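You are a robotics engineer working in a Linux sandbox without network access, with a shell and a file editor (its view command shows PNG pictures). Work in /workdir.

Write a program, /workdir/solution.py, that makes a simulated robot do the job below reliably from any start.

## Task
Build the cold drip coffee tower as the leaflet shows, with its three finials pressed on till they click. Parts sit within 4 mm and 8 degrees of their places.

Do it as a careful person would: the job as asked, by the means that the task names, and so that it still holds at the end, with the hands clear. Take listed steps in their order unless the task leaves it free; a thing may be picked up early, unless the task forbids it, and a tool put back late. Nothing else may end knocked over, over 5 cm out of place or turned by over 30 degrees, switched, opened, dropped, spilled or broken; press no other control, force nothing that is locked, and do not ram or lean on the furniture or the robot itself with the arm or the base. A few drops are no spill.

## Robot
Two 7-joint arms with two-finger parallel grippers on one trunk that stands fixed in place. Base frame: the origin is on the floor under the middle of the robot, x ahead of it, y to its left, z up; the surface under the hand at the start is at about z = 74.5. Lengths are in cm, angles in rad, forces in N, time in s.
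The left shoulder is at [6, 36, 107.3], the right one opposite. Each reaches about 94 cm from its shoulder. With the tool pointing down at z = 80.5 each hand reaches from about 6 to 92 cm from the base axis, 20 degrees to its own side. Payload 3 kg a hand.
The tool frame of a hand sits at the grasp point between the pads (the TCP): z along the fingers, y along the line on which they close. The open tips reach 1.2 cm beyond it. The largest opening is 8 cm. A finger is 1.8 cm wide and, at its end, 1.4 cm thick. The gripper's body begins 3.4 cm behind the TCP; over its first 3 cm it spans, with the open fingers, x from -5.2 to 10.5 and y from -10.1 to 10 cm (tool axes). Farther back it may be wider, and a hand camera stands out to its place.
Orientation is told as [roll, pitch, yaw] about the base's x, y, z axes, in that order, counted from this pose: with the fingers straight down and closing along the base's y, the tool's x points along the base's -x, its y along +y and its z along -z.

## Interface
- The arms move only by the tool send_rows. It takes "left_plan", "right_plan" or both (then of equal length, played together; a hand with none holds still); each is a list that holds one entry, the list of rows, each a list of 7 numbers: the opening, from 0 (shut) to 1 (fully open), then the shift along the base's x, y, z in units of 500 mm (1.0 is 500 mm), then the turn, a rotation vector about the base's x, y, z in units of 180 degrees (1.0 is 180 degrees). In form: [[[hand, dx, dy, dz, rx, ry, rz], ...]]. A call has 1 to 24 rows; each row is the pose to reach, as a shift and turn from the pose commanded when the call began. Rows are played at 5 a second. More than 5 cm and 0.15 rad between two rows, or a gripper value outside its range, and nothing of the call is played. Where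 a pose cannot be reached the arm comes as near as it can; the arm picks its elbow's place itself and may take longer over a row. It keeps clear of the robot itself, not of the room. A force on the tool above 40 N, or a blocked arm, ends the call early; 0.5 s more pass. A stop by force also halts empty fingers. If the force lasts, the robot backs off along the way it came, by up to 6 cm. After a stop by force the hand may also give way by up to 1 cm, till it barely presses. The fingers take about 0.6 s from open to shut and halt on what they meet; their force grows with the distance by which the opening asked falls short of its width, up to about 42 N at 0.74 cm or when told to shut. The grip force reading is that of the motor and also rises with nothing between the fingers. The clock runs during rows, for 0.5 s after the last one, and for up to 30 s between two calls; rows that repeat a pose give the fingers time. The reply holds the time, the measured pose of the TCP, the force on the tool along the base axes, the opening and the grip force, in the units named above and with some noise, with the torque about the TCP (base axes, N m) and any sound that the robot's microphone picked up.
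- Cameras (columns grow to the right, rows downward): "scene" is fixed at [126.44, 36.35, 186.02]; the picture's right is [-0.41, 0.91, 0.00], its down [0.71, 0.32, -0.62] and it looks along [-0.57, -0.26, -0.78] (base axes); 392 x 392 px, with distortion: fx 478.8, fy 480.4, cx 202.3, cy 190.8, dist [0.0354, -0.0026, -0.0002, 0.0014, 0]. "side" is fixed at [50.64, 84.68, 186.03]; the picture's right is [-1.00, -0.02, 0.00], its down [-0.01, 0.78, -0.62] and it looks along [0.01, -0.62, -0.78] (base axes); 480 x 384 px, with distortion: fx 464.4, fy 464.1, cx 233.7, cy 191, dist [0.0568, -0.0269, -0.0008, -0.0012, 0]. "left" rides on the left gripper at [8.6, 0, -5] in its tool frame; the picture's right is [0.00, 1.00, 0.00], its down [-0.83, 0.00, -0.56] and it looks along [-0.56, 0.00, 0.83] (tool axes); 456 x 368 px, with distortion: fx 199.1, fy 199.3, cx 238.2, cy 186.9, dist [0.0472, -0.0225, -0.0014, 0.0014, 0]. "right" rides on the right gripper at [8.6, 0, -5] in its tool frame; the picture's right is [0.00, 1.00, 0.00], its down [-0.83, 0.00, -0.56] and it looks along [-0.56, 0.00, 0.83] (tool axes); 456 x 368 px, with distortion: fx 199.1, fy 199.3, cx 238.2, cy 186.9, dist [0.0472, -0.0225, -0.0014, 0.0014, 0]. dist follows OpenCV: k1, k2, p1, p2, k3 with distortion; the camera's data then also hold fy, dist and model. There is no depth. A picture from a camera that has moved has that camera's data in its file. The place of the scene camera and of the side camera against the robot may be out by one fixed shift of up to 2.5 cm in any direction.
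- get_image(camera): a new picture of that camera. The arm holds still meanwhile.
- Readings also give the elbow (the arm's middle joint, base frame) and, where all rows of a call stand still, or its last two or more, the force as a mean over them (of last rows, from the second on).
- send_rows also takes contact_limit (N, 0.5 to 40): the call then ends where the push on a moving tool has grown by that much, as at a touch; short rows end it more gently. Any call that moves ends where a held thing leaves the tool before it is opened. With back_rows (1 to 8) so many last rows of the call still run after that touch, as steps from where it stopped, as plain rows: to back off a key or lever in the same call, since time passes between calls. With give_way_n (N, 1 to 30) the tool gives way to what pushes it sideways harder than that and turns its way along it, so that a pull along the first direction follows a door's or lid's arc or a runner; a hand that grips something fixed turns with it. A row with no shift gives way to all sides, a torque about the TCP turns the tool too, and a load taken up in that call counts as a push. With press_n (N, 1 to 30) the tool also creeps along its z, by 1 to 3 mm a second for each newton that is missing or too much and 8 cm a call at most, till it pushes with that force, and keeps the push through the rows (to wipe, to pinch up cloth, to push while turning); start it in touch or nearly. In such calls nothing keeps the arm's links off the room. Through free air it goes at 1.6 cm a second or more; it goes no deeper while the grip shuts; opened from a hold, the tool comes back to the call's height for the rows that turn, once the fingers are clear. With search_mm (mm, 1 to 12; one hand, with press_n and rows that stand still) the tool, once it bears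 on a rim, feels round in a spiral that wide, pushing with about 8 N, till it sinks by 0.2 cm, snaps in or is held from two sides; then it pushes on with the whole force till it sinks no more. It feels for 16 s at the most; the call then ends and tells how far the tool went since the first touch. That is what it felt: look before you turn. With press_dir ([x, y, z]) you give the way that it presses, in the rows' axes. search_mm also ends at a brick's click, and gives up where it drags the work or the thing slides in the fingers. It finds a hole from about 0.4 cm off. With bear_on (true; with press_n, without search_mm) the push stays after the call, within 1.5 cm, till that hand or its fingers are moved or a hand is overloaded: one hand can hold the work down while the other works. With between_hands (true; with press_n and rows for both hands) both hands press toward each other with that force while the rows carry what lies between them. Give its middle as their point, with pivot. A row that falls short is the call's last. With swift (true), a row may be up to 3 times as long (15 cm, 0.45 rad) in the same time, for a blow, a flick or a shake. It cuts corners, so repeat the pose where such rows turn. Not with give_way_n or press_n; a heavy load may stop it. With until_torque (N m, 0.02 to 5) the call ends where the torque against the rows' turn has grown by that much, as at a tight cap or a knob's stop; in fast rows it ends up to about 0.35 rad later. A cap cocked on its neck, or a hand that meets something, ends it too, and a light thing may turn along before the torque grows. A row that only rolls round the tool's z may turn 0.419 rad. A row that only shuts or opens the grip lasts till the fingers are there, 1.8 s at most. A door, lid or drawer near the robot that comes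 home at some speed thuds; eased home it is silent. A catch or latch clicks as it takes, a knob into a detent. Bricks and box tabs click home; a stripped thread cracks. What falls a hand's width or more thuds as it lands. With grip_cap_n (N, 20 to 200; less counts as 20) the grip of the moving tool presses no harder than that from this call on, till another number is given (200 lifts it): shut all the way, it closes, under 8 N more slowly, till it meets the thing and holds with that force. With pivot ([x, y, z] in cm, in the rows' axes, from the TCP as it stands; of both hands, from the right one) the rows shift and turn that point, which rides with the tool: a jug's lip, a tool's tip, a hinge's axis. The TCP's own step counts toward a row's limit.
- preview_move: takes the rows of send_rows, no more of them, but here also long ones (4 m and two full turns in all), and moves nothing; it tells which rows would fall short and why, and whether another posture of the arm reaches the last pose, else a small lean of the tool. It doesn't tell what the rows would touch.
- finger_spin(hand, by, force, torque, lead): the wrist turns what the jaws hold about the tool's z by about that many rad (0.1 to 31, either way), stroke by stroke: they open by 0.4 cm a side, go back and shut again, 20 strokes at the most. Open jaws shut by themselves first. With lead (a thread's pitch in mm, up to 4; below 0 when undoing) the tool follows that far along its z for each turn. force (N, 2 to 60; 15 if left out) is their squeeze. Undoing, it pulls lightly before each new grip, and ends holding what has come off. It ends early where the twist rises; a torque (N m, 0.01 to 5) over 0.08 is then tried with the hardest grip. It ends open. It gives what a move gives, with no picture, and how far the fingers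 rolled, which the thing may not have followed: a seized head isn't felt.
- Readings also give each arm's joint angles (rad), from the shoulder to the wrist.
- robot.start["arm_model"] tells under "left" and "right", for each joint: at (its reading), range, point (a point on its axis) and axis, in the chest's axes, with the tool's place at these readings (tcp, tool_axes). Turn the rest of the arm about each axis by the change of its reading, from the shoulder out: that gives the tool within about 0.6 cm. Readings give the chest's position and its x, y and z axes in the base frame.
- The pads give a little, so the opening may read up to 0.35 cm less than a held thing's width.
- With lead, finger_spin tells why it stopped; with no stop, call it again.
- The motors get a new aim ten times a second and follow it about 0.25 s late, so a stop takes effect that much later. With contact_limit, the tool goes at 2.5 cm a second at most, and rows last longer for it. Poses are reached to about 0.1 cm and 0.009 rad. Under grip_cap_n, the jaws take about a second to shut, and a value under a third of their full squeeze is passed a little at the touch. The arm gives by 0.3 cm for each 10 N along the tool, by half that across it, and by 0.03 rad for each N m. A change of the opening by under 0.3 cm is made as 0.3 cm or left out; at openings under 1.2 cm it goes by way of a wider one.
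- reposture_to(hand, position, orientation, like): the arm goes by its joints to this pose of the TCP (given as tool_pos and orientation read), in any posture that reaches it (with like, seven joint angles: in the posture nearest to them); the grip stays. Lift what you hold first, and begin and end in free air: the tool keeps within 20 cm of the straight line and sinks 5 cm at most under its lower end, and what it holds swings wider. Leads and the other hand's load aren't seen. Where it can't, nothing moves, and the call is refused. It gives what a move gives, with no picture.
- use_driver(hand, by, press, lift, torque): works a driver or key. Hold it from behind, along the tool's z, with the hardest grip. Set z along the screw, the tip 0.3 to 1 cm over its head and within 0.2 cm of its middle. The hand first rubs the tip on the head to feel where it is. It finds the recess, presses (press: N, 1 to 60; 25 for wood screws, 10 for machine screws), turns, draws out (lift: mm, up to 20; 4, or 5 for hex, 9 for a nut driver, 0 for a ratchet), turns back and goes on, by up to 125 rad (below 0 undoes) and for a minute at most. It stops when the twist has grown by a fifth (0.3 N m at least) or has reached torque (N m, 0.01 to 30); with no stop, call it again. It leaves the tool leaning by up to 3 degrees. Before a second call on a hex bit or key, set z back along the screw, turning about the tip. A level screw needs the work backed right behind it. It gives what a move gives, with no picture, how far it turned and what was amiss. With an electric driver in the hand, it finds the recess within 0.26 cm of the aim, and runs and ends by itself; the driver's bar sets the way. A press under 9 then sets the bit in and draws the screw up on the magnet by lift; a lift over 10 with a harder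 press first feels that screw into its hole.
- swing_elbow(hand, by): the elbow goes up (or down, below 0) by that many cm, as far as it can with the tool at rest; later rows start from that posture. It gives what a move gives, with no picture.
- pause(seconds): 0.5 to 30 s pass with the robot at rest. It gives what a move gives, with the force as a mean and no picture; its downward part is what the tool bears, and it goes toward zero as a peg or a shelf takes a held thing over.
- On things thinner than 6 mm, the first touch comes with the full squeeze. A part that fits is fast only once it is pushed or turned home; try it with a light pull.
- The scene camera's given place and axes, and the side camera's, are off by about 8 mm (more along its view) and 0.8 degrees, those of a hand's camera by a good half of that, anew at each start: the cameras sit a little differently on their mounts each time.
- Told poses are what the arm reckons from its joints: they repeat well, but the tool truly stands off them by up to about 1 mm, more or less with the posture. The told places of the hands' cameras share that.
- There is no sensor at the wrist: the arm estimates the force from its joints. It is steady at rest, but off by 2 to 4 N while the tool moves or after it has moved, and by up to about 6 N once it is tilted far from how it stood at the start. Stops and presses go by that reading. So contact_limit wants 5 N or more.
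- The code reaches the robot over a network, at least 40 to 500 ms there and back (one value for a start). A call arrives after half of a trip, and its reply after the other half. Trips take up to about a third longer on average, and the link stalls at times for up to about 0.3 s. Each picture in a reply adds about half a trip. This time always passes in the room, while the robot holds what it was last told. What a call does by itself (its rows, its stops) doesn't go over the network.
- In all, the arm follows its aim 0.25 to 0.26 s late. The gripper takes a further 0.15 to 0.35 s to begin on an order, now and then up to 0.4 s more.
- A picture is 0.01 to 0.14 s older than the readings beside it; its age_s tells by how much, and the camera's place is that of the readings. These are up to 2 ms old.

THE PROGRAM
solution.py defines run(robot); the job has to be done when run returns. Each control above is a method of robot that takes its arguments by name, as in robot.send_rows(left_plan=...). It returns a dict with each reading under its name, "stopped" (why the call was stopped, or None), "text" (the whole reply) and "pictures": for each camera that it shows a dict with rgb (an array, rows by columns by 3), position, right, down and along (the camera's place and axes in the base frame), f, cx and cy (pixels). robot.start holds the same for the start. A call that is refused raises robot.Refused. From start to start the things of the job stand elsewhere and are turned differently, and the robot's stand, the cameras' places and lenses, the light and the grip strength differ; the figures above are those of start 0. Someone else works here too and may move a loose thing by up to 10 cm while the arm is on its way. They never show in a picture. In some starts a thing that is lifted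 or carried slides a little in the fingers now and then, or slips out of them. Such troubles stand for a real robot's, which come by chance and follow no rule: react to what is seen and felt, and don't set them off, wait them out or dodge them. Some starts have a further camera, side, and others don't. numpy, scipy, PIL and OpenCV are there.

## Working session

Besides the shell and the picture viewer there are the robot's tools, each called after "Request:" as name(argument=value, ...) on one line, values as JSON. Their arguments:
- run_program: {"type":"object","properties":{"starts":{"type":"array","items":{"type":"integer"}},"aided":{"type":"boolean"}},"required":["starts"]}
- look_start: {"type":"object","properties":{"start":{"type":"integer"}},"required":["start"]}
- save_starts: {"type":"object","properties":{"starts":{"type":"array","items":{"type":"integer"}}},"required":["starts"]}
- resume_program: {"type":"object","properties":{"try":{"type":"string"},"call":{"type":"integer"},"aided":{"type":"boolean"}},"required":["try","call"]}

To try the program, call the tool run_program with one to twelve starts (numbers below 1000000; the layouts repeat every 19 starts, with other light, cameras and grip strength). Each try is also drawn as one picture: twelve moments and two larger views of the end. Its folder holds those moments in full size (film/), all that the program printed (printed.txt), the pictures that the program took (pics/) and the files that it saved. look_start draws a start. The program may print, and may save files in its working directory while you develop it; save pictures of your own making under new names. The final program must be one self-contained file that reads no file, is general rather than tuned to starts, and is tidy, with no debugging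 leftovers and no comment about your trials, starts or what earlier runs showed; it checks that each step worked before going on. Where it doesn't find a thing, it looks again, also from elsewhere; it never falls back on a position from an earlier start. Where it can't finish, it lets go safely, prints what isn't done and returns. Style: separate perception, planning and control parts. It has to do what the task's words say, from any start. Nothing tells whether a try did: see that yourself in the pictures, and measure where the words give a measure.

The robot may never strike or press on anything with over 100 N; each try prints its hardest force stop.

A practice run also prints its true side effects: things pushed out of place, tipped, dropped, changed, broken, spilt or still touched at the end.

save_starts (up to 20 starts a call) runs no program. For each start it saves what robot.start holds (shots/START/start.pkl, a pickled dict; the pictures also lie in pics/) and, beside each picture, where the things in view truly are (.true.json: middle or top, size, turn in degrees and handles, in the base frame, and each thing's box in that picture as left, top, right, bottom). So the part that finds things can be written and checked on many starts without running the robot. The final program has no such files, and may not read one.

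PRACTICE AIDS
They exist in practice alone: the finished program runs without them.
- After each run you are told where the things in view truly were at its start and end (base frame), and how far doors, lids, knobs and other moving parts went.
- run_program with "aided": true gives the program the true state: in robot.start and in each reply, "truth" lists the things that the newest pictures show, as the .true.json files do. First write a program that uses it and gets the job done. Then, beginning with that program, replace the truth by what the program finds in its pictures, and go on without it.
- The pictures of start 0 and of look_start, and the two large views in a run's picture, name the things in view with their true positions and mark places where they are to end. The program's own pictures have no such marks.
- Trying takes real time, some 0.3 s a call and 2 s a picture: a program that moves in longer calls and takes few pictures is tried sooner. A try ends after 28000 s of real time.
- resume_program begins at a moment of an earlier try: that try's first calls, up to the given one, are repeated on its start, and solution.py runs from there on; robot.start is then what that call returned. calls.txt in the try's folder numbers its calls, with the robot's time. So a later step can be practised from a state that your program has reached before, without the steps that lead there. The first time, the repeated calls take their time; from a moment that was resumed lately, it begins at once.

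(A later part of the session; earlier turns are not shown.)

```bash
        with self.wary_of(arm, haze(foot.centre, BASE.radius + STRAY, top)):
            views = self.look_round(arm, foot.centre)
        if not (views and find_tower(self.tower, views, self.bench)):
            raise Mishap("the tower is not where it was")
        return False

    # ---- Picking and placing ---------------------------------------------------------

    def planner(self, part, seats, coming=()):
        favour = [0 if arm is self.active else 0.3 for arm in self.arms]
        return Planner(part, seats, self.tower, self.bench, [arm.chain for arm in self.arms], favour, coming)

    def pick(self, arm, part, take, views):
        kind, grip = part.kind, inverse(part.pose) @ take
        retreat = retreat_of(kind, grip)
        arm.set_gap(min(open_gap(kind), arm.opening * arm.WIDEST))
        if not self.travel(arm, drawn_back(take, retreat), take):
            raise Mishap(f"the {arm.side} arm finds no way to the {kind.name}")
        arm.set_gap(open_gap(kind))
        try:
            views = [*views, arm.look()]
            self.confirm(part, views)
            take = part.pose @ grip
            if not arm.is_at(drawn_back(take, retreat), 0.15):
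                arm.go(drawn_back(take, retreat))
            arm.go(take, 0.45, contact_limit=TOUCH + 1)
            if not arm.is_at(take, 0.3):
                raise Mishap(f"the fingers met something at the {kind.name}")
            views.append(arm.look())
            self.confirm(part, views)
            arm.set_gap(0)
            if abs(arm.gap - grip_width(kind) + 0.1) > 0.45:
                raise Mishap(f"the fingers closed to {arm.gap} cm on the {kind.name}")
        except Mishap:
            arm.set_gap(open_gap(kind))
            arm.go(drawn_back(take, retreat), 1.5)
            raise
        arm.load = squared_up(Part(kind, inverse(views[-1].tool) @ part.pose))
        self.bench.parts.remove(part)
        arm.go(shifted(arm.pose, LIFT * UP), 1.0)
        self.leave_stand(part)

    def leave_stand(self, part):
        """Posts come on pegs and decks on battens, which stay behind."""
        floor = self.bench.floor(part.centre)
        if part.kind in STANDS and part.axis[2] > 0.99 and floor > self.bench.height:
            self.bench.stands.append(Part(STANDS[part.kind], make_pose(np.r_[part.centre[:2], floor])))

    def carry(self, arm, goal, above, targets=None):
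        """Brings the load over its goal, with pictures of the targets on the way. Gives the pictures."""
        views = []
        for tool in placements(arm.load, goal, arm.pose, arm.chain, self.bench.obstacles(), self.bench.height)[:8]:
            if targets is not None and len(views) < 2:
                views += self.look_at(arm, targets, 2, [tool[:3, :3]], views)
            if self.travel(arm, shifted(tool, above * UP), tool):
                views.append(arm.look())
                arm.load = fit_load(arm.load, views[-1:], self.bench.things())
                return views
        raise Mishap(f"the {arm.side} arm finds no way to carry the {arm.load.kind.name}")

    def poise(self, arm, goal, above):
        """Brings the load to just above its goal. Gives a picture from there."""
        if arm.go(shifted(aligned(arm.load, goal, arm.pose), above * UP), 0.5, contact_limit=2 * TOUCH):
            arm.go(shifted(arm.pose, 2 * UP), 1.0)
            raise Mishap(f"the {arm.load.kind.name} met something on its way down")
        view = arm.look()
        arm.load = fit_load(arm.load, [view], self.bench.things())
        return view

    def lower(self, arm, goal, above):
        """Lets the poised load down on its goal till it bears. Gives how far above the goal it has stopped."""
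        target = aligned(arm.load, goal, arm.pose)
        if not arm.is_at(shifted(target, above * UP), 0.03):
            arm.go(shifted(target, above * UP))
        return self.sink(arm, target)

    def sink(self, arm, target):
        arm.go(shifted(arm.pose, (target[2, 3] - 0.6 - arm.pose[2, 3]) * UP), 0.22, contact_limit=TOUCH)
        return arm.pose[2, 3] - target[2, 3]

    def insert(self, arm, seat):
        """Sets the load into its seat, and feels for the way in if it bears on a rim."""
        for _ in range(3):
            views = self.carry(arm, self.tower.goal(seat), seat.entry + 2.5, guide_points(self.tower, seat))
            if not self.follow_tower(arm, seat.supports, views):
                continue
            views.append(self.poise(arm, self.tower.goal(seat), seat.entry + 0.7))
            if not self.follow_tower(arm, seat.supports, views):
                continue
            left = self.lower(arm, self.tower.goal(seat), seat.entry + 0.7)
            for _ in range(2):
                if left > 0.3:
                    target = shifted(arm.pose, -left * UP)
                    arm.stand(5, press_n=9, search_mm=4, press_dir=[0, 0, -1])
                    arm.go(shifted(arm.pose, 0.3 * UP))
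                    left = self.sink(arm, target)
            if abs(left) <= 0.35:
                return
            arm.go(shifted(arm.pose, (seat.entry + 2.5 - left) * UP), 1.0)
        raise Mishap(f"the {seat.kind.name} does not go in")

    def release(self, arm):
        """Opens the hand and draws it back. Gives the part where it was let go."""
        part, retreat = arm.held(), retreat_of(arm.load.kind, inverse(arm.load.pose))
        arm.load = None
        arm.set_gap(open_gap(part.kind))
        self.bench.parts.append(part)
        arm.go(drawn_back(arm.pose, retreat), 1.0)
        return part

    def check_seat(self, arm, part, seat):
        """Makes sure from pictures that a part that was let go sits in its seat."""
        views = [arm.look()]
        views += self.look_at(arm, part.skin(), 1, [arm.pose[:3, :3]], views)
        goal, things = self.tower.goal(seat), self.bench.things(part)
        start = Part(part.kind, shifted(part.pose, (goal[2, 3] - part.pose[2, 3]) * UP))
        motion, share = fit_parts([start], views, things, spring([0.2, 0.2, 0.1], 0.03))
        part.pose, part.score = motion @ start.pose, share
        ideal = Part(part.kind, goal)
        if share < 0.25 or np.linalg.norm(part.centre - ideal.centre) > 0.4 or angle_between(part.axis, UP) > 0.12:
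            raise Mishap(f"the {part.kind.name} does not sit in its place")
        part.pose = shifted(goal, (part.centre - ideal.centre) * [1, 1, 0])
        seat.part = part

    def put_by(self, arm, goal):
        """Sets the load down on the table."""
        self.carry(arm, goal, LIFT)
        self.poise(arm, goal, 1.2)
        self.lower(arm, goal, 1.2)
        return self.release(arm)

    def shift(self, part, seats, coming=()):
        """Makes one move with a part: into a seat, or to a place from which it will go in better."""
        rough = self.planner(part, seats, coming).direct()
        if np.isfinite(rough.cost):
            arm, choices = self.use(self.arms[rough.arm]), [swing(rough.take[:3, 2], -UP) @ rough.take[:3, :3]]
        else:
            arm, choices = self.arm_for(part.centre), []
        views = self.inspect(arm, part, choices)
        planner = self.planner(part, seats, coming)
        move = planner.by_way_of_a_rest() if coming else planner.best()
        if not np.isfinite(move.cost):
            raise Mishap(f"no grip was found for the {part.kind.name}")
        if self.arms[move.arm] is not arm:
            arm = self.use(self.arms[move.arm])
            load = Part(part.kind, inverse(move.take) @ part.pose)
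            views = self.inspect(arm, part)
            move.take = aligned(load, part.pose, move.take)
        self.pick(arm, part, move.take, views)
        if move.seat:
            self.insert(arm, move.seat)
            self.check_seat(arm, self.release(arm), move.seat)
        else:
            self.put_by(arm, move.goal)

    def press(self, seat):
        """Presses a finial home with the shut fingertips."""
        top = seat.part.pose[:3, 3] + (FINIAL.height + 1.2) * UP
        tools = make_pose(top, turn(np.outer(np.arange(12) * np.pi / 6, UP)) @ TOOL_DOWN)
        for arm in sorted(self.arms, key=lambda arm: arm is not self.active):
            self.use(arm).set_gap(0)
            costs = posture_costs(arm.chain, tools, self.bench.obstacles(), self.bench.height)
            costs += 0.2 * np.abs(twist_between(arm.pose, tools))
            if any(self.travel(arm, shifted(tool, 2.5 * UP), tool) for tool in tools[np.argsort(costs)[:4]]):
                break
        else:
            raise Mishap("the arms find no way to press a finial")
        snaps = arm.snaps
        arm.look()
        self.sink(arm, make_pose(top))
        arm.stand(10, press_n=30)
        for _ in range(6):
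            if arm.snaps == snaps and arm.go(shifted(arm.pose, -0.15 * UP), 0.05):
                break
        arm.go(shifted(arm.pose, 4.5 * UP), 1.0)
        seat.pressed = arm.snaps > snaps
        if not seat.pressed:
            raise Mishap("a finial did not click")

    # ---- The job ---------------------------------------------------------------------

    def recover(self):
        """After a mishap, brings the hands into a state from which a step can begin anew."""
        for arm in [arm for arm in self.arms if arm.load]:
            part, load, arm.load = arm.held(), arm.load, None
            arm.stand(4)
            if arm.gap < arm.EMPTY:
                arm.set_gap(min(grip_width(part.kind), 2.0))
                self.lose(part)
                continue
            arm.load = load
            planner = self.planner(part, [])
            for goal in (pose for spot in planner.free_spots(3) for pose, _, _ in planner.rest_poses(spot)):
                if placements(load, goal, arm.pose, arm.chain, self.bench.obstacles(), self.bench.height):
                    self.put_by(arm, goal)
                    break
            else:
                raise Mishap(f"no place was found to put down the {part.kind.name}")

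    def persist(self, done, action, tries):
        """Repeats an action till its aim is reached."""
        for _ in range(tries):
            if done():
                break
            try:
                self.recover()
                self.catch_up()
                action()
            except (Mishap, self.robot.Refused) as mishap:
                print(f"Trying again: {mishap}")
        return done()

    def find_base(self):
        if not self.known(BASE):
            return self.search_table()
        base = self.known(BASE)[0]
        self.inspect(self.arm_for(base.centre), base)
        self.tower = Tower(base)

    def make_room(self):
        """Moves parts away from the base where the tower would later keep the hands from them."""
        for number, step in enumerate(self.tower.steps):
            coming = [Part(seat.kind, self.tower.goal(seat)) for seat in itertools.chain(*self.tower.steps[:number])]
            for part in self.loose(step[0].kind):
                if coming and self.tower.distance(part.centre) < 22:
                    self.persist(lambda: part not in self.bench.parts or part in self.reachable,
                                 lambda: self.clear_away(part, step, coming), 4)

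    def clear_away(self, part, step, coming):
        if part.kind is FINIAL:
            self.inspect(self.arm_for(part.centre), part)
        planner = self.planner(part, step, coming)
        if planner.onward_cost(part.pose) > planner.FAIR_COST + 2 and np.isfinite(planner.by_way_of_a_rest().cost):
            self.shift(part, step, coming)
        self.reachable.append(part)

    def advance(self, step):
        """Does the next thing towards finishing a step."""
        kind, free = step[0].kind, [seat for seat in step if not seat.part]
        unpressed = [seat for seat in step if seat.part and kind is FINIAL and not seat.pressed]
        if unpressed:
            self.press(unpressed[0])
        elif self.loose(kind):
            here = self.active.pose[:3, 3]
            part = min(self.loose(kind), key=lambda part: (round(part.axis[2]), np.linalg.norm(part.centre - here)))
            self.shift(part, free)
        else:
            self.search_table()

    @staticmethod
    def finished(step):
        return all(seat.part and (seat.pressed or seat.kind is not FINIAL) for seat in step)

    def build(self):
        self.survey()
        self.persist(lambda: not self.lacking(), self.search_table, 1)
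        if not self.persist(lambda: self.tower, self.find_base, 5):
            return
        self.make_room()
        for step in self.tower.steps:
            if not self.persist(lambda: self.finished(step), lambda: self.advance(step), 6 + 4 * len(step)):
                return

    def leave(self):
        """Puts down what is still held, takes the hands away and tells what isn't done."""
        self.missing = []
        self.persist(lambda: not any(arm.load for arm in self.arms), lambda: None, 3)
        for arm in sorted(self.arms, key=lambda arm: arm is not self.active):
            try:
                self.park(arm)
            except (Mishap, self.robot.Refused) as mishap:
                print(f"The {arm.side} arm stays where it is: {mishap}")
        undone = [step[0].kind.name for step in self.tower.steps if not self.finished(step)] if self.tower else ["all"]
        print(f"Not done: {', '.join(undone)}." if undone else "The tower is built.")


def run(robot):
    builder = Builder(robot)
    try:
        builder.build()
    except (Mishap, robot.Refused) as mishap:
        print(f"Giving up: {mishap}")
    builder.leave()
E
python - <<'E'
def sub(f,a,b,c=1):
    s=open(f).read(); assert a in s,(f,a); open(f,'w').write(s.replace(a,b,c))
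sub('src/a_head.py','import functools','import contextlib\nimport functools')
sub('src/g_track.py','def levelled(part, views, bench, things)','def levelled(part, views, things)')
sub('src/g_track.py','levelled(best, views, bench, things)','levelled(best, views, things)')
sub('src/i_clear.py','def viewpoints(chain, axes, targets, hand, load, things, table_z, count, earlier=()):','def viewpoints(chain, axes, targets, hand, load, bench, count, earlier=()):')
sub('src/i_clear.py','''    free = hand_gaps(tools, hand, things, table_z).min(1) > 2''','''    free = hand_gaps(tools, hand, bench.obstacles(), bench.height).min(1) > 2''')
sub('src/i_clear.py','''    costs = posture_costs(chain, tools, things, table_z)
    values''','''    costs = posture_costs(chain, tools, bench.obstacles(), bench.height)
    values''')
sub('src/i_clear.py','screens = things + (','screens = bench.things() + (')
sub('devtail.py',"""_hook(Builder,'follow_tower',before=lambda b,seat,v:_ev('tower',v,seat=b.tower.seats.index(seat)),after=lambda r,b,seat,v:_w('  tower',[_err(s.part) for s in seat.supports][:1]))""",
"""_hook(globals(),'fit_tower',before=lambda t,g,v,b:_ev('tower',v,guides=[t.seats.index(s) for s in g]),after=lambda r,t,g,v,b:_w('  tower',r,'%.2f'%_S['tshare'],[_err(s.part) for s in g][:1]))
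_hook(globals(),'fit_parts',after=lambda r,p,*a,**k:p[0].kind is BASE and _S.update(tshare=r[1]))
_hook(globals(),'find_tower',before=lambda t,v,b:_ev('findtower',v),after=lambda r,t,v,b:_w('FINDTOWER',r,_err(t.foot.part)))
_hook(globals(),'find_parts',before=lambda w,v,bench,known,lo,hi,**k:_S['b'].bench is bench and _ev('find',v,wanted={_KN[a]:b for a,b in w.items()},lo=lo,hi=hi))
def _play(r,arm,path,**k):
    if len(path)>3 and not r:
        q=arm.chain.follow(path[None],_S['q0'])[0][0,-1]; d=np.abs(q-arm.joints).max()
        _S['log'].append(dict(ev='play',side=arm.side,q0=_S['q0'],q1=arm.joints,path=path.astype('f4')))
_hook(Arm,'play',before=lambda arm,path,**k:_S.update(q0=arm.joints),after=_play)
def _elb(r,arm):
    if np.abs(arm.joints-_S['qe']).max()>1e-9: _w('  elbow',_S['qe'],arm.joints,arm.pose[:3,3]-_S['pe'])
_hook(Arm,'raise_elbow',before=lambda arm:_S.update(qe=arm.joints,pe=arm.pose[:3,3]),after=_elb)""")
sub('devtail.py',"_hook(Builder,'check_seat',","_hook(globals(),'is_gone',after=lambda r,p,v,b:r and (_ev('gone',v,part=b.parts.index(p)),_w('GONE',p.kind.name,_err(p))))\n_hook(Builder,'check_seat',before=lambda b,arm,p,s:_ev('seat',part=b.bench.parts.index(p),seat=b.tower.seats.index(s),first=_S['n']),")
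sub('devtail.py',"after=lambda r,b,arm,*a:_w('  gap',arm.gap,'q',arm.joints))","after=lambda r,b,arm,*a:_w('  gap',arm.gap,'q',arm.joints))\n_hook(Builder,'recover',before=lambda b:_p.dump(_S['log'],open('log.pkl','wb')))")
sub('rp.py',"s.E=[l for l in s.L if l['ev']!='view']","s.E=[l for l in s.L if l['ev'] not in('view','play')]")
sub('rp.py',"assert len(s.F)==len(s.V),(len(s.F),len(s.V))","assert len(s.F)>=len(s.V),(len(s.F),len(s.V))")
E
python mk.py dev; python -c "import main"; cat t17.py | head -40
```

```text
from dev import *
import time,sys
def bench(n):
    f=f'cache/b{n}.pkl'
    if not os.path.exists(f):
        S=survey(n);B=m.survey_bench(S['left']+S['right'],74.5)
        names={k:getattr(m,k) for k in dir(m) if isinstance(getattr(m,k),m.Kind)}
        for p in B.parts+B.fixtures:
            if isinstance(p,m.Part): p.kind=[k for k in names if names[k] is p.kind][0]
        pickle.dump(B,open(f,'wb'))
    B=pickle.load(open(f,'rb'))
    for p in B.parts+B.fixtures:
        if isinstance(p,m.Part): p.kind=getattr(m,p.kind)
    return B
def chains(n):
    st=pickle.load(open(f'shots/{n}/start.pkl','rb'))
    return [m.Chain(st['arm_model'][s],m.make_pose(st['chest position'],np.array(st['chest axes']).T)) for s in('left','right')]
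def desc(mv,p):
    if not np.isfinite(mv.cost): return 'NONE'
    g=m.inverse(p.pose)@mv.take
    return f"{'LR'[mv.arm]} c{mv.cost:.1f} lean{np.degrees(m.angle_between(mv.take[:3,2],-m.UP)):.0f} sl{np.degrees(m.angle_between(g[:3,2],-m.UP)):.0f}"+('' if mv.seat else f' REST{mv.goal[:3,3]} ax{mv.goal[:3,2]}')
if __name__=='__main__':
  for k in m.CONTENTS:
    if k is not m.BASE: print(k.name,len(m.grips_of(k)[0]),end='; ')
  print()
  for n in map(int,sys.argv[1:]):
    B=bench(n);C=chains(n);T=m.Tower([p for p in B.parts if p.kind is m.BASE][0]);print('start',n,len(B.bare))
    for p in B.parts:
        if p.kind in(m.SHORT_POST,m.LONG_POST,m.DECK,m.LID) or (p.kind is m.FINIAL and p.axis[2]>.9): p.pose=m.pose_from(p.kind,p.centre,m.UP) if not p.kind.keyed else p.pose
    for step in T.steps:
        for _ in step:
            free=[s for s in step if not s.part]
            p=max([p for p in B.parts if p.kind is step[0].kind and p not in T.parts()],key=lambda p:p.centre[1])
            t=time.time();mv=m.Planner(p,free,T,B,C,[0,0]).best()
            if mv.cost>5 or p.axis[2]<.9 or time.time()-t>2: print('  ',p.kind.name,p.centre,p.axis,desc(mv,p),'%.1fs'%(time.time()-t),flush=True)
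            s=mv.seat or free[0]; p.pose=T.goal(s); s.part=p
```

```bash
cd /workdir && ls && wc -l src/*.py solution.py
```

```text
__pycache__
ba.py
cache
cam.py
dev.py
devtail.py
explib.py
geo.py
lay.py
lg.sh
main.py
mk.py
mounts.pkl
o1.txt
o2.txt
ph.py
pics
prof.py
rp.py
runs
sheet.py
shots
show.py
solution.py
src
src_old
start0
t1.py
t10.py
t11.py
t12.py
t13.py
t14.py
t15.py
t16.py
t17.py
t2.py
t3.py
t4.py
t5.py
t6.py
t7.py
t8.py
t9.py
u1.py
u2.py
u3.py
u4.py
u5.py
u6.py
up.py
v
    94 src/a_head.py
   276 src/b_kit.py
   155 src/c_cam.py
   150 src/d_fit.py
   111 src/e_col.py
   282 src/f_find.py
   125 src/g_track.py
    94 src/h_kin.py
   152 src/i_clear.py
   179 src/j_plan.py
   108 src/k_arm.py
   477 src/l_build.py
  2290 solution.py
  4493 total
```

```bash
cd /workdir && cat src/a_head.py src/b_kit.py
```

```text
"""Builds the cold drip coffee tower with two arms and the cameras on their hands.

Lengths are in cm, angles in rad, forces in N. A pose is a 4 x 4 matrix in the
robot's base frame. The z axis of a part is its axis of revolution and its origin
is the end that is lowest in the finished tower.

The file has five sections: geometry, the kit, perception, planning and control.
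"""
import contextlib
import functools
import heapq
import itertools
from dataclasses import dataclass, field

import cv2
import numpy as np
from scipy import ndimage
from scipy.spatial.transform import Rotation

# ======================================================================================
# Geometry
# ======================================================================================

EX, EY, UP = np.eye(3)
TOOL_DOWN = np.diag([-1.0, 1.0, -1.0])


def unit(v):
    v = np.asarray(v, float)
    return v / np.maximum(np.linalg.norm(v, axis=-1, keepdims=True), 1e-12)


def turn(rotvec):
    return Rotation.from_rotvec(rotvec).as_matrix()


def rotvec(axes):
    return Rotation.from_matrix(axes).as_rotvec()


def make_pose(position=(0, 0, 0), axes=np.eye(3)):
    position, axes = np.asarray(position, float), np.asarray(axes, float)
    pose = np.zeros(np.broadcast_shapes(position.shape[:-1], axes.shape[:-2]) + (4, 4))
    pose[..., :3, :3], pose[..., :3, 3], pose[..., 3, 3] = axes, position, 1
    return pose


def inverse(pose):
    back = np.swapaxes(pose[..., :3, :3], -1, -2)
    return make_pose(-(back @ pose[..., :3, 3:])[..., 0], back)


def shifted(pose, shift):
    return make_pose(pose[..., :3, 3] + shift, pose[..., :3, :3])


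def to_world(pose, points):
    return points @ np.swapaxes(pose[..., :3, :3], -1, -2) + pose[..., None, :3, 3]


def to_local(pose, points):
    return (points - pose[:3, 3]) @ pose[:3, :3]


def heading(angle):
    return np.stack([np.cos(angle), np.sin(angle), np.zeros_like(angle, float)], -1)


def swing(start, end):
    """The shortest rotation that takes one direction into another."""
    cross = np.cross(start, end)
    sine = np.linalg.norm(cross, axis=-1, keepdims=True)
    cosine = np.sum(start * end, -1, keepdims=True)
    return turn(np.where(sine > 1e-9, unit(cross), EX) * np.arctan2(sine, cosine))


def angle_between(a, b):
    return np.arccos(np.clip(np.sum(a * b, -1), -1, 1))


def tool_axes(yaw, pitch=0.0):
    """The fingers point down, pitched so that the camera looks more steeply, then yawed."""
    return turn(UP * yaw) @ turn(EY * pitch) @ TOOL_DOWN


def spun(angles):
    """Poses that turn about their own z axis."""
    return make_pose(axes=turn(np.multiply.outer(angles, UP)))


def lattice(*ranges):
    return np.stack(np.meshgrid(*ranges, indexing="ij"), -1)


# ======================================================================================
# The kit
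# ======================================================================================

TABLE, MAT, BOARD, DARK, LIGHT, BRASS, GLASS, WHITE, SHADE = range(9)
LOOKS_LIKE = {BOARD: [BOARD, DARK], DARK: [DARK, BOARD], LIGHT: [LIGHT, DARK], BRASS: [BRASS, LIGHT, DARK, WHITE],
              GLASS: [GLASS, WHITE], WHITE: [WHITE, GLASS], SHADE: [DARK]}
PIN_CIRCLE = 6.2
PIN_PLACES = PIN_CIRCLE * heading(np.radians([0.0, 120.0, 240.0]))


class Solid:
    """A solid of revolution from its outline: rows of radius, height and the colour up to the next row."""

    STEP, MARGIN = 0.05, 4.0

    def __init__(self, outline, offset=(0, 0, 0)):
        self.corners = np.array(outline, float)[:, :2]
        self.colours = np.array(outline)[:, 2].astype(int)
        self.offset = np.array(offset, float)
        self.sides = np.roll(self.corners, -1, 0) - self.corners
        self.normals = unit(self.sides[:, ::-1] * [1, -1])
        self.real = (self.corners[:, 0] > 0) | (self.sides[:, 0] > 0)
        self.low = np.array([0, self.corners[:, 1].min() - self.MARGIN])
        self.high = self.corners.max(0) + self.MARGIN
        grid = lattice(*[np.arange(a, b + self.STEP, self.STEP) for a, b in zip(self.low, self.high)])
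        distance, inside = np.full(grid.shape[:2], np.inf), np.zeros(grid.shape[:2], bool)
        for start, side in zip(self.corners[self.real], self.sides[self.real]):
            along = np.clip((grid - start) @ side / (side @ side), 0, 1)
            distance = np.minimum(distance, np.linalg.norm(grid - start - along[..., None] * side, axis=-1))
            if side[1]:
                share = (grid[..., 1] + 1e-4 - start[1]) / side[1]
                inside ^= (share >= 0) & (share < 1) & (grid[..., 0] < start[0] + share * side[0])
        self.field = np.where(inside, -distance, distance).astype(np.float32)

    def distance(self, points):
        """Signed distance to the surface."""
        local = points - self.offset.astype(points.dtype)
        row = np.hypot(local[..., 0], local[..., 1]) / self.STEP
        column = (local[..., 2] - float(self.low[1])) / self.STEP
        rows, columns = self.field.shape
        near_row, near_column = np.minimum(row, rows - 1), np.clip(column, 0, columns - 1)
        beyond = self.STEP * np.hypot(row - near_row, column - near_column)
        return self.field[(near_row + 0.5).astype(int), (near_column + 0.5).astype(int)] + beyond

    def surface(self, spacing):
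        """Points spread over the surface, with their normals and colours."""
        points, normals, colours = [], [], []
        for k in np.flatnonzero(self.real):
            count = max(1, round(np.linalg.norm(self.sides[k]) / spacing))
            for j in range(count):
                radius, height = self.corners[k] + self.sides[k] * (j + 0.5) / count
                around = max(3, round(2 * np.pi * radius / spacing))
                out = heading((np.arange(around) + 0.5 * j) * 2 * np.pi / around)
                points.append(self.offset + radius * out + height * UP)
                normals.append(self.normals[k, 0] * out + self.normals[k, 1] * UP)
                colours.append(np.full(around, self.colours[k]))
        return np.concatenate(points), np.concatenate(normals), np.concatenate(colours)


@dataclass(eq=False)
class Kind:
    """What all parts of one sort have in common."""
    name: str
    solids: list
    rings: tuple = ()  # further circles that show as edges: radius, height, x, y
    grips: tuple = ()  # where the jaws may close across the axis: height and width
    keyed: bool = False  # whether its turn about its own axis matters

    def __post_init__(self):
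        self.radius = self.solids[0].corners[:, 0].max()
        self.height = max(solid.corners[:, 1].max() for solid in self.solids)
        self.middle = UP * self.height / 2
        self.reach = float(np.hypot(self.radius, self.height / 2))
        spacing = np.clip(self.radius / 4, 0.45, 1.3)
        self.skin, self.normals, self.colours = map(np.concatenate, zip(*[s.surface(spacing) for s in self.solids]))
        self.colour = int(np.bincount(self.colours)[:SHADE].argmax())

    def rest_height(self, axes):
        """How high the middle is when the part lies on a flat top with its axis along these directions."""
        radius, height = (self.solids[0].corners - [0, self.height / 2]).T
        rise = axes[..., 2:]
        return (radius * np.sqrt(np.maximum(1 - rise ** 2, 0)) - height * rise).max(-1)

    def distance(self, points):
        return np.min([solid.distance(points) for solid in self.solids], 0)


def post_kind(name, body, length, colour):
    outline = [(0, 0, BRASS), (0.98, 0, BRASS), (0.98, 1.65, colour), (0.98, body, colour), (0.48, body, BRASS),
               (0.48, length - 0.2, BRASS), (0.32, length, BRASS), (0, length, BRASS)]
    return Kind(name, [Solid(outline)], grips=((body - 0.6, 2.0), (body - 1.6, 2.0)))


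def vessel_kind(name, nozzle, shoulder, radius, length):
    """A glass with a nozzle and a neck below its shoulder, and a brass band round its mouth."""
    outline = [*nozzle, (1.65, shoulder - 1.1, GLASS), (1.65, shoulder, GLASS), (radius - 0.2, shoulder, GLASS),
               (radius, shoulder + 0.22, GLASS), (radius, length - 0.3, BRASS), (radius, length, BRASS),
               (radius - 0.23, length, BRASS), (radius - 0.23, length - 0.3, GLASS), (0, length - 0.3, GLASS)]
    return Kind(name, [Solid(outline)], grips=((length - 1.6, 2 * radius), (length - 2.8, 2 * radius)))


BASE = Kind("base", [
    Solid([(0, 0, SHADE), (8.8, 0, BOARD), (8.8, 1.85, BOARD), (8.45, 2.2, BOARD), (0, 2.2, BOARD)]),
    Solid([(3.22, 2.2, BRASS), (3.67, 2.2, BRASS), (3.67, 2.7, BRASS), (3.22, 2.7, BRASS)]),
    *[Solid([(0, 2.2, BRASS), (0.48, 2.2, BRASS), (0.48, 3.5, BRASS), (0.32, 3.7, BRASS), (0, 3.7, BRASS)], place)
      for place in PIN_PLACES],
], keyed=True)
DECK = Kind("deck", [Solid([(2.02, 0, BOARD), (7.67, 0, BOARD), (7.67, 0.65, BOARD), (7.55, 0.8, BOARD),
                            (2.02, 0.8, BOARD)])], rings=tuple((0.53, 0.8, x, y) for x, y, _ in PIN_PLACES), keyed=True)
SHORT_POST = post_kind("short post", 10.5, 12.7, DARK)
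LONG_POST = post_kind("long post", 12.2, 13.9, LIGHT)
CARAFE = Kind("carafe", [Solid([
    (0, 0, GLASS), (2.8, 0, GLASS), (3.0, 0.2, GLASS), (3.0, 4.92, GLASS), (2.34, 6.45, BOARD), (2.34, 7.11, BOARD),
    (2.16, 7.11, GLASS), (2.32, 7.6, GLASS), (2.08, 7.6, GLASS), (1.93, 7.25, BOARD), (1.93, 6.6, GLASS),
    (0, 6.6, GLASS)])], grips=((4.6, 6.0), (3.6, 6.0)))
GROUNDS_GLASS = vessel_kind("grounds glass", [(0, 0, WHITE), (0.35, 0, WHITE), (0.35, 0.7, WHITE), (1.4, 1.3, GLASS)],
                            2.6, 2.8, 8.9)
FLASK = vessel_kind("flask", [(0, 0, BRASS), (0.2, 0, BRASS), (0.2, 0.8, BRASS), (0.57, 1.0, BRASS),
                              (0.57, 2.35, BRASS), (1.3, 2.7, GLASS)], 4.0, 3.0, 11.9)
STONE = Kind("filter stone", [Solid([
    (0, 0, WHITE), (2.15, 0, WHITE), (2.35, 0.33, WHITE), (2.27, 0.5, WHITE), (0.2, 0.5, GLASS), (0.2, 6.1, GLASS),
    (0.7, 6.1, GLASS), (0.7, 7.0, GLASS), (0.5, 7.2, GLASS), (0, 7.2, GLASS)])], grips=((7.25, 1.4), (6.7, 1.4)))
LID = Kind("lid", [Solid([
    (0, 0, BOARD), (2.4, 0, BOARD), (2.7, 0.3, BOARD), (2.7, 0.8, BOARD), (3.08, 0.8, BOARD), (3.08, 1.18, BOARD),
    (2.9, 1.38, BOARD), (0.88, 1.38, BOARD), (0.88, 2.66, BOARD), (0.6, 3.0, BOARD), (0, 3.0, BOARD)])],
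    grips=((2.75, 1.76),))
FINIAL = Kind("finial", [Solid([
    (0, 0.6, DARK), (0.5, 0.6, DARK), (0.5, 0, BRASS), (0.98, 0, BRASS), (0.98, 1.27, BRASS), (0.85, 1.55, BRASS),
    (0.67, 1.79, BRASS), (0.33, 2.01, BRASS), (0, 2.1, BRASS)])], grips=((1.4, 2.0), (1.15, 2.0)))
HOLDER = Kind("holder", [Solid([(1.9, 0, LIGHT), (2.7, 0, LIGHT), (2.7, 3.5, LIGHT), (1.9, 3.5, SHADE)])])
PEG = Kind("peg", [Solid([(0, 0, LIGHT), (0.45, 0, LIGHT), (0.45, 1.2, LIGHT), (0, 1.2, LIGHT)])])
BATTENS = Kind("battens", [Solid([(0, 0, LIGHT), (6.4, 0, LIGHT), (6.4, 1.1, LIGHT), (0, 1.1, LIGHT)])])
STANDS = {SHORT_POST: PEG, LONG_POST: PEG, DECK: BATTENS}  # what a part is supplied on


@dataclass(eq=False)
class Part:
    kind: Kind
    pose: np.ndarray
    score: float = 0.0  # how well the pictures bore this pose out, 0 to 1

    @property
    def axis(self):
        return self.pose[:3, 2]

    @property
    def centre(self):
        return self.pose[:3, 3] + self.axis * self.kind.height / 2

    @property
    def reach(self):
        return self.kind.reach

    def skin(self, count=40):
        """About so many points on the surface."""
        return to_world(self.pose, self.kind.skin[::1 + len(self.kind.skin) // count])

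    def distance(self, points):
        return self.kind.distance(to_local(self.pose.astype(points.dtype), points))

    def patches(self):
        """Groups of points on the surface, each with the materials that may show within it."""
        skin = to_world(self.pose, self.kind.skin + 0.2 * self.kind.normals)
        return [(skin[self.kind.colours == colour], LOOKS_LIKE[colour]) for colour in np.unique(self.kind.colours)]


class Prism:
    """A convex section in the local x-z plane, drawn out along y to both sides."""

    def __init__(self, pose, section, half_width):
        self.pose, self.half_width = pose, half_width
        self.section = np.array(section, np.float32)
        self.normals = unit((np.roll(self.section, -1, 0) - self.section)[:, ::-1] * [1, -1]).astype(np.float32)
        middle = (self.section.min(0) + self.section.max(0)) / 2
        self.centre = to_world(pose, np.array([[middle[0], 0, middle[1]]]))[0]
        self.reach = np.hypot(np.linalg.norm(self.section - middle, axis=1).max(), half_width)

    def distance(self, points):
        local = to_local(self.pose.astype(points.dtype), points)
        faces = (local[..., ::2] @ self.normals.T - (self.section * self.normals).sum(1)).max(-1)
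        return np.maximum(faces, np.abs(local[..., 1]) - self.half_width)

    def patches(self):
        corners = [(x, side * self.half_width, z) for x, z in self.section for side in (-1, 1)]
        return [(to_world(self.pose, np.array(corners)), list(range(BOARD, SHADE)))]


def haze(centre, reach, top):
    """The space up to some height, and to some reach round a place."""
    section = [(-reach, -30), (reach, -30), (reach, 0), (-reach, 0)]
    return Prism(make_pose([centre[0], centre[1], top]), section, reach)


MAT_HEIGHT = 1.0
LEAFLET_SECTION = [(-0.3, 0), (19.3, 0), (19.3, 1), (16.5, 27.2), (14.7, 27.2), (-0.3, 1)]
LEAFLET_HALF_WIDTH = 21.0


@dataclass
class Bench:
    """What is known of the table and of all that stands on it."""
    height: float
    outline: np.ndarray = None
    bare: np.ndarray = None  # places where the table or a mat was seen to be empty
    mats: list = field(default_factory=list)
    stands: list = field(default_factory=list)
    hazes: list = field(default_factory=list)  # spaces anywhere within which a part may be
    fixtures: list = field(default_factory=list)
    parts: list = field(default_factory=list)

    def things(self, *without):
        return [thing for thing in self.fixtures + self.parts if not any(thing is other for other in without)]

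    def obstacles(self, *without):
        return self.mats + self.stands + self.hazes + self.things(*without)

    def floor(self, points):
        """The height of the table or the mat under these points."""
        level = points * [1, 1, 0] + UP * (self.height + MAT_HEIGHT / 2)
        on_mats = sum((mat.distance(level) < 0 for mat in self.mats), np.zeros(level.shape[:-1]))
        return self.height + MAT_HEIGHT * (on_mats > 0)

    def inset(self, points):
        """How far within the table's edge these points lie."""
        inward = unit((np.roll(self.outline, -1, 0) - self.outline)[:, ::-1] * [-1, 1])
        return (points[..., :2] @ inward.T - (self.outline * inward).sum(1)).min(-1)


@dataclass(eq=False)
class Seat:
    """A place in the tower."""
    kind: Kind
    place: np.ndarray  # of the part's origin, in the frame of the base
    entry: float = 0.0  # how far the part goes down from where it may first touch
    supports: tuple = ()  # the seats of the parts that guide it
    part: Part = None
    pressed: bool = False


class Tower:
    """The seats in the steps of the leaflet, and the parts that sit in them."""

    def __init__(self, base):
        self.foot = Seat(BASE, 0 * UP, part=base)
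        carafe = Seat(CARAFE, 2.2 * UP, 0.5, (self.foot,))
        short_posts = [Seat(SHORT_POST, place + 2.2 * UP, 1.5, (self.foot,)) for place in PIN_PLACES]
        lower_deck = Seat(DECK, 12.7 * UP, 2.2, short_posts)
        glass = Seat(GROUNDS_GLASS, 10.9 * UP, 2.6, (lower_deck,))
        stone = Seat(STONE, 13.9 * UP, 5.9, (glass,))
        long_posts = [Seat(LONG_POST, post.place + 11.3 * UP, 1.4, (post,)) for post in short_posts]
        upper_deck = Seat(DECK, 25.7 * UP, 1.7, long_posts)
        finials = [Seat(FINIAL, post.place + 13.15 * UP, 0.75, (post,)) for post in long_posts]
        flask = Seat(FLASK, 22.5 * UP, 4.0, (upper_deck,))
        lid = Seat(LID, 33.5 * UP, 0.8, (flask,))
        self.steps = [[carafe], short_posts, [lower_deck], [glass], [stone], long_posts, [upper_deck], finials,
                      [flask], [lid]]
        self.seats = [self.foot, *itertools.chain(*self.steps)]

    def parts(self):
        return [seat.part for seat in self.seats if seat.part]

    def ideal(self, seat):
        return self.foot.part.pose @ make_pose(seat.place)

    def goal(self, seat):
        """Where a part belongs, given how the parts that guide it sit."""
        guides = [other for other in seat.supports if other.part]
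        offsets = [other.part.pose[:3, 3] - self.ideal(other)[:3, 3] for other in guides] or [0 * UP]
        return shifted(self.ideal(seat), np.mean(offsets, 0) * [1, 1, 0])

    def distance(self, points):
        """How far these points lie from the tower's axis."""
        return np.linalg.norm((points - self.foot.part.centre)[..., :2], axis=-1)
```

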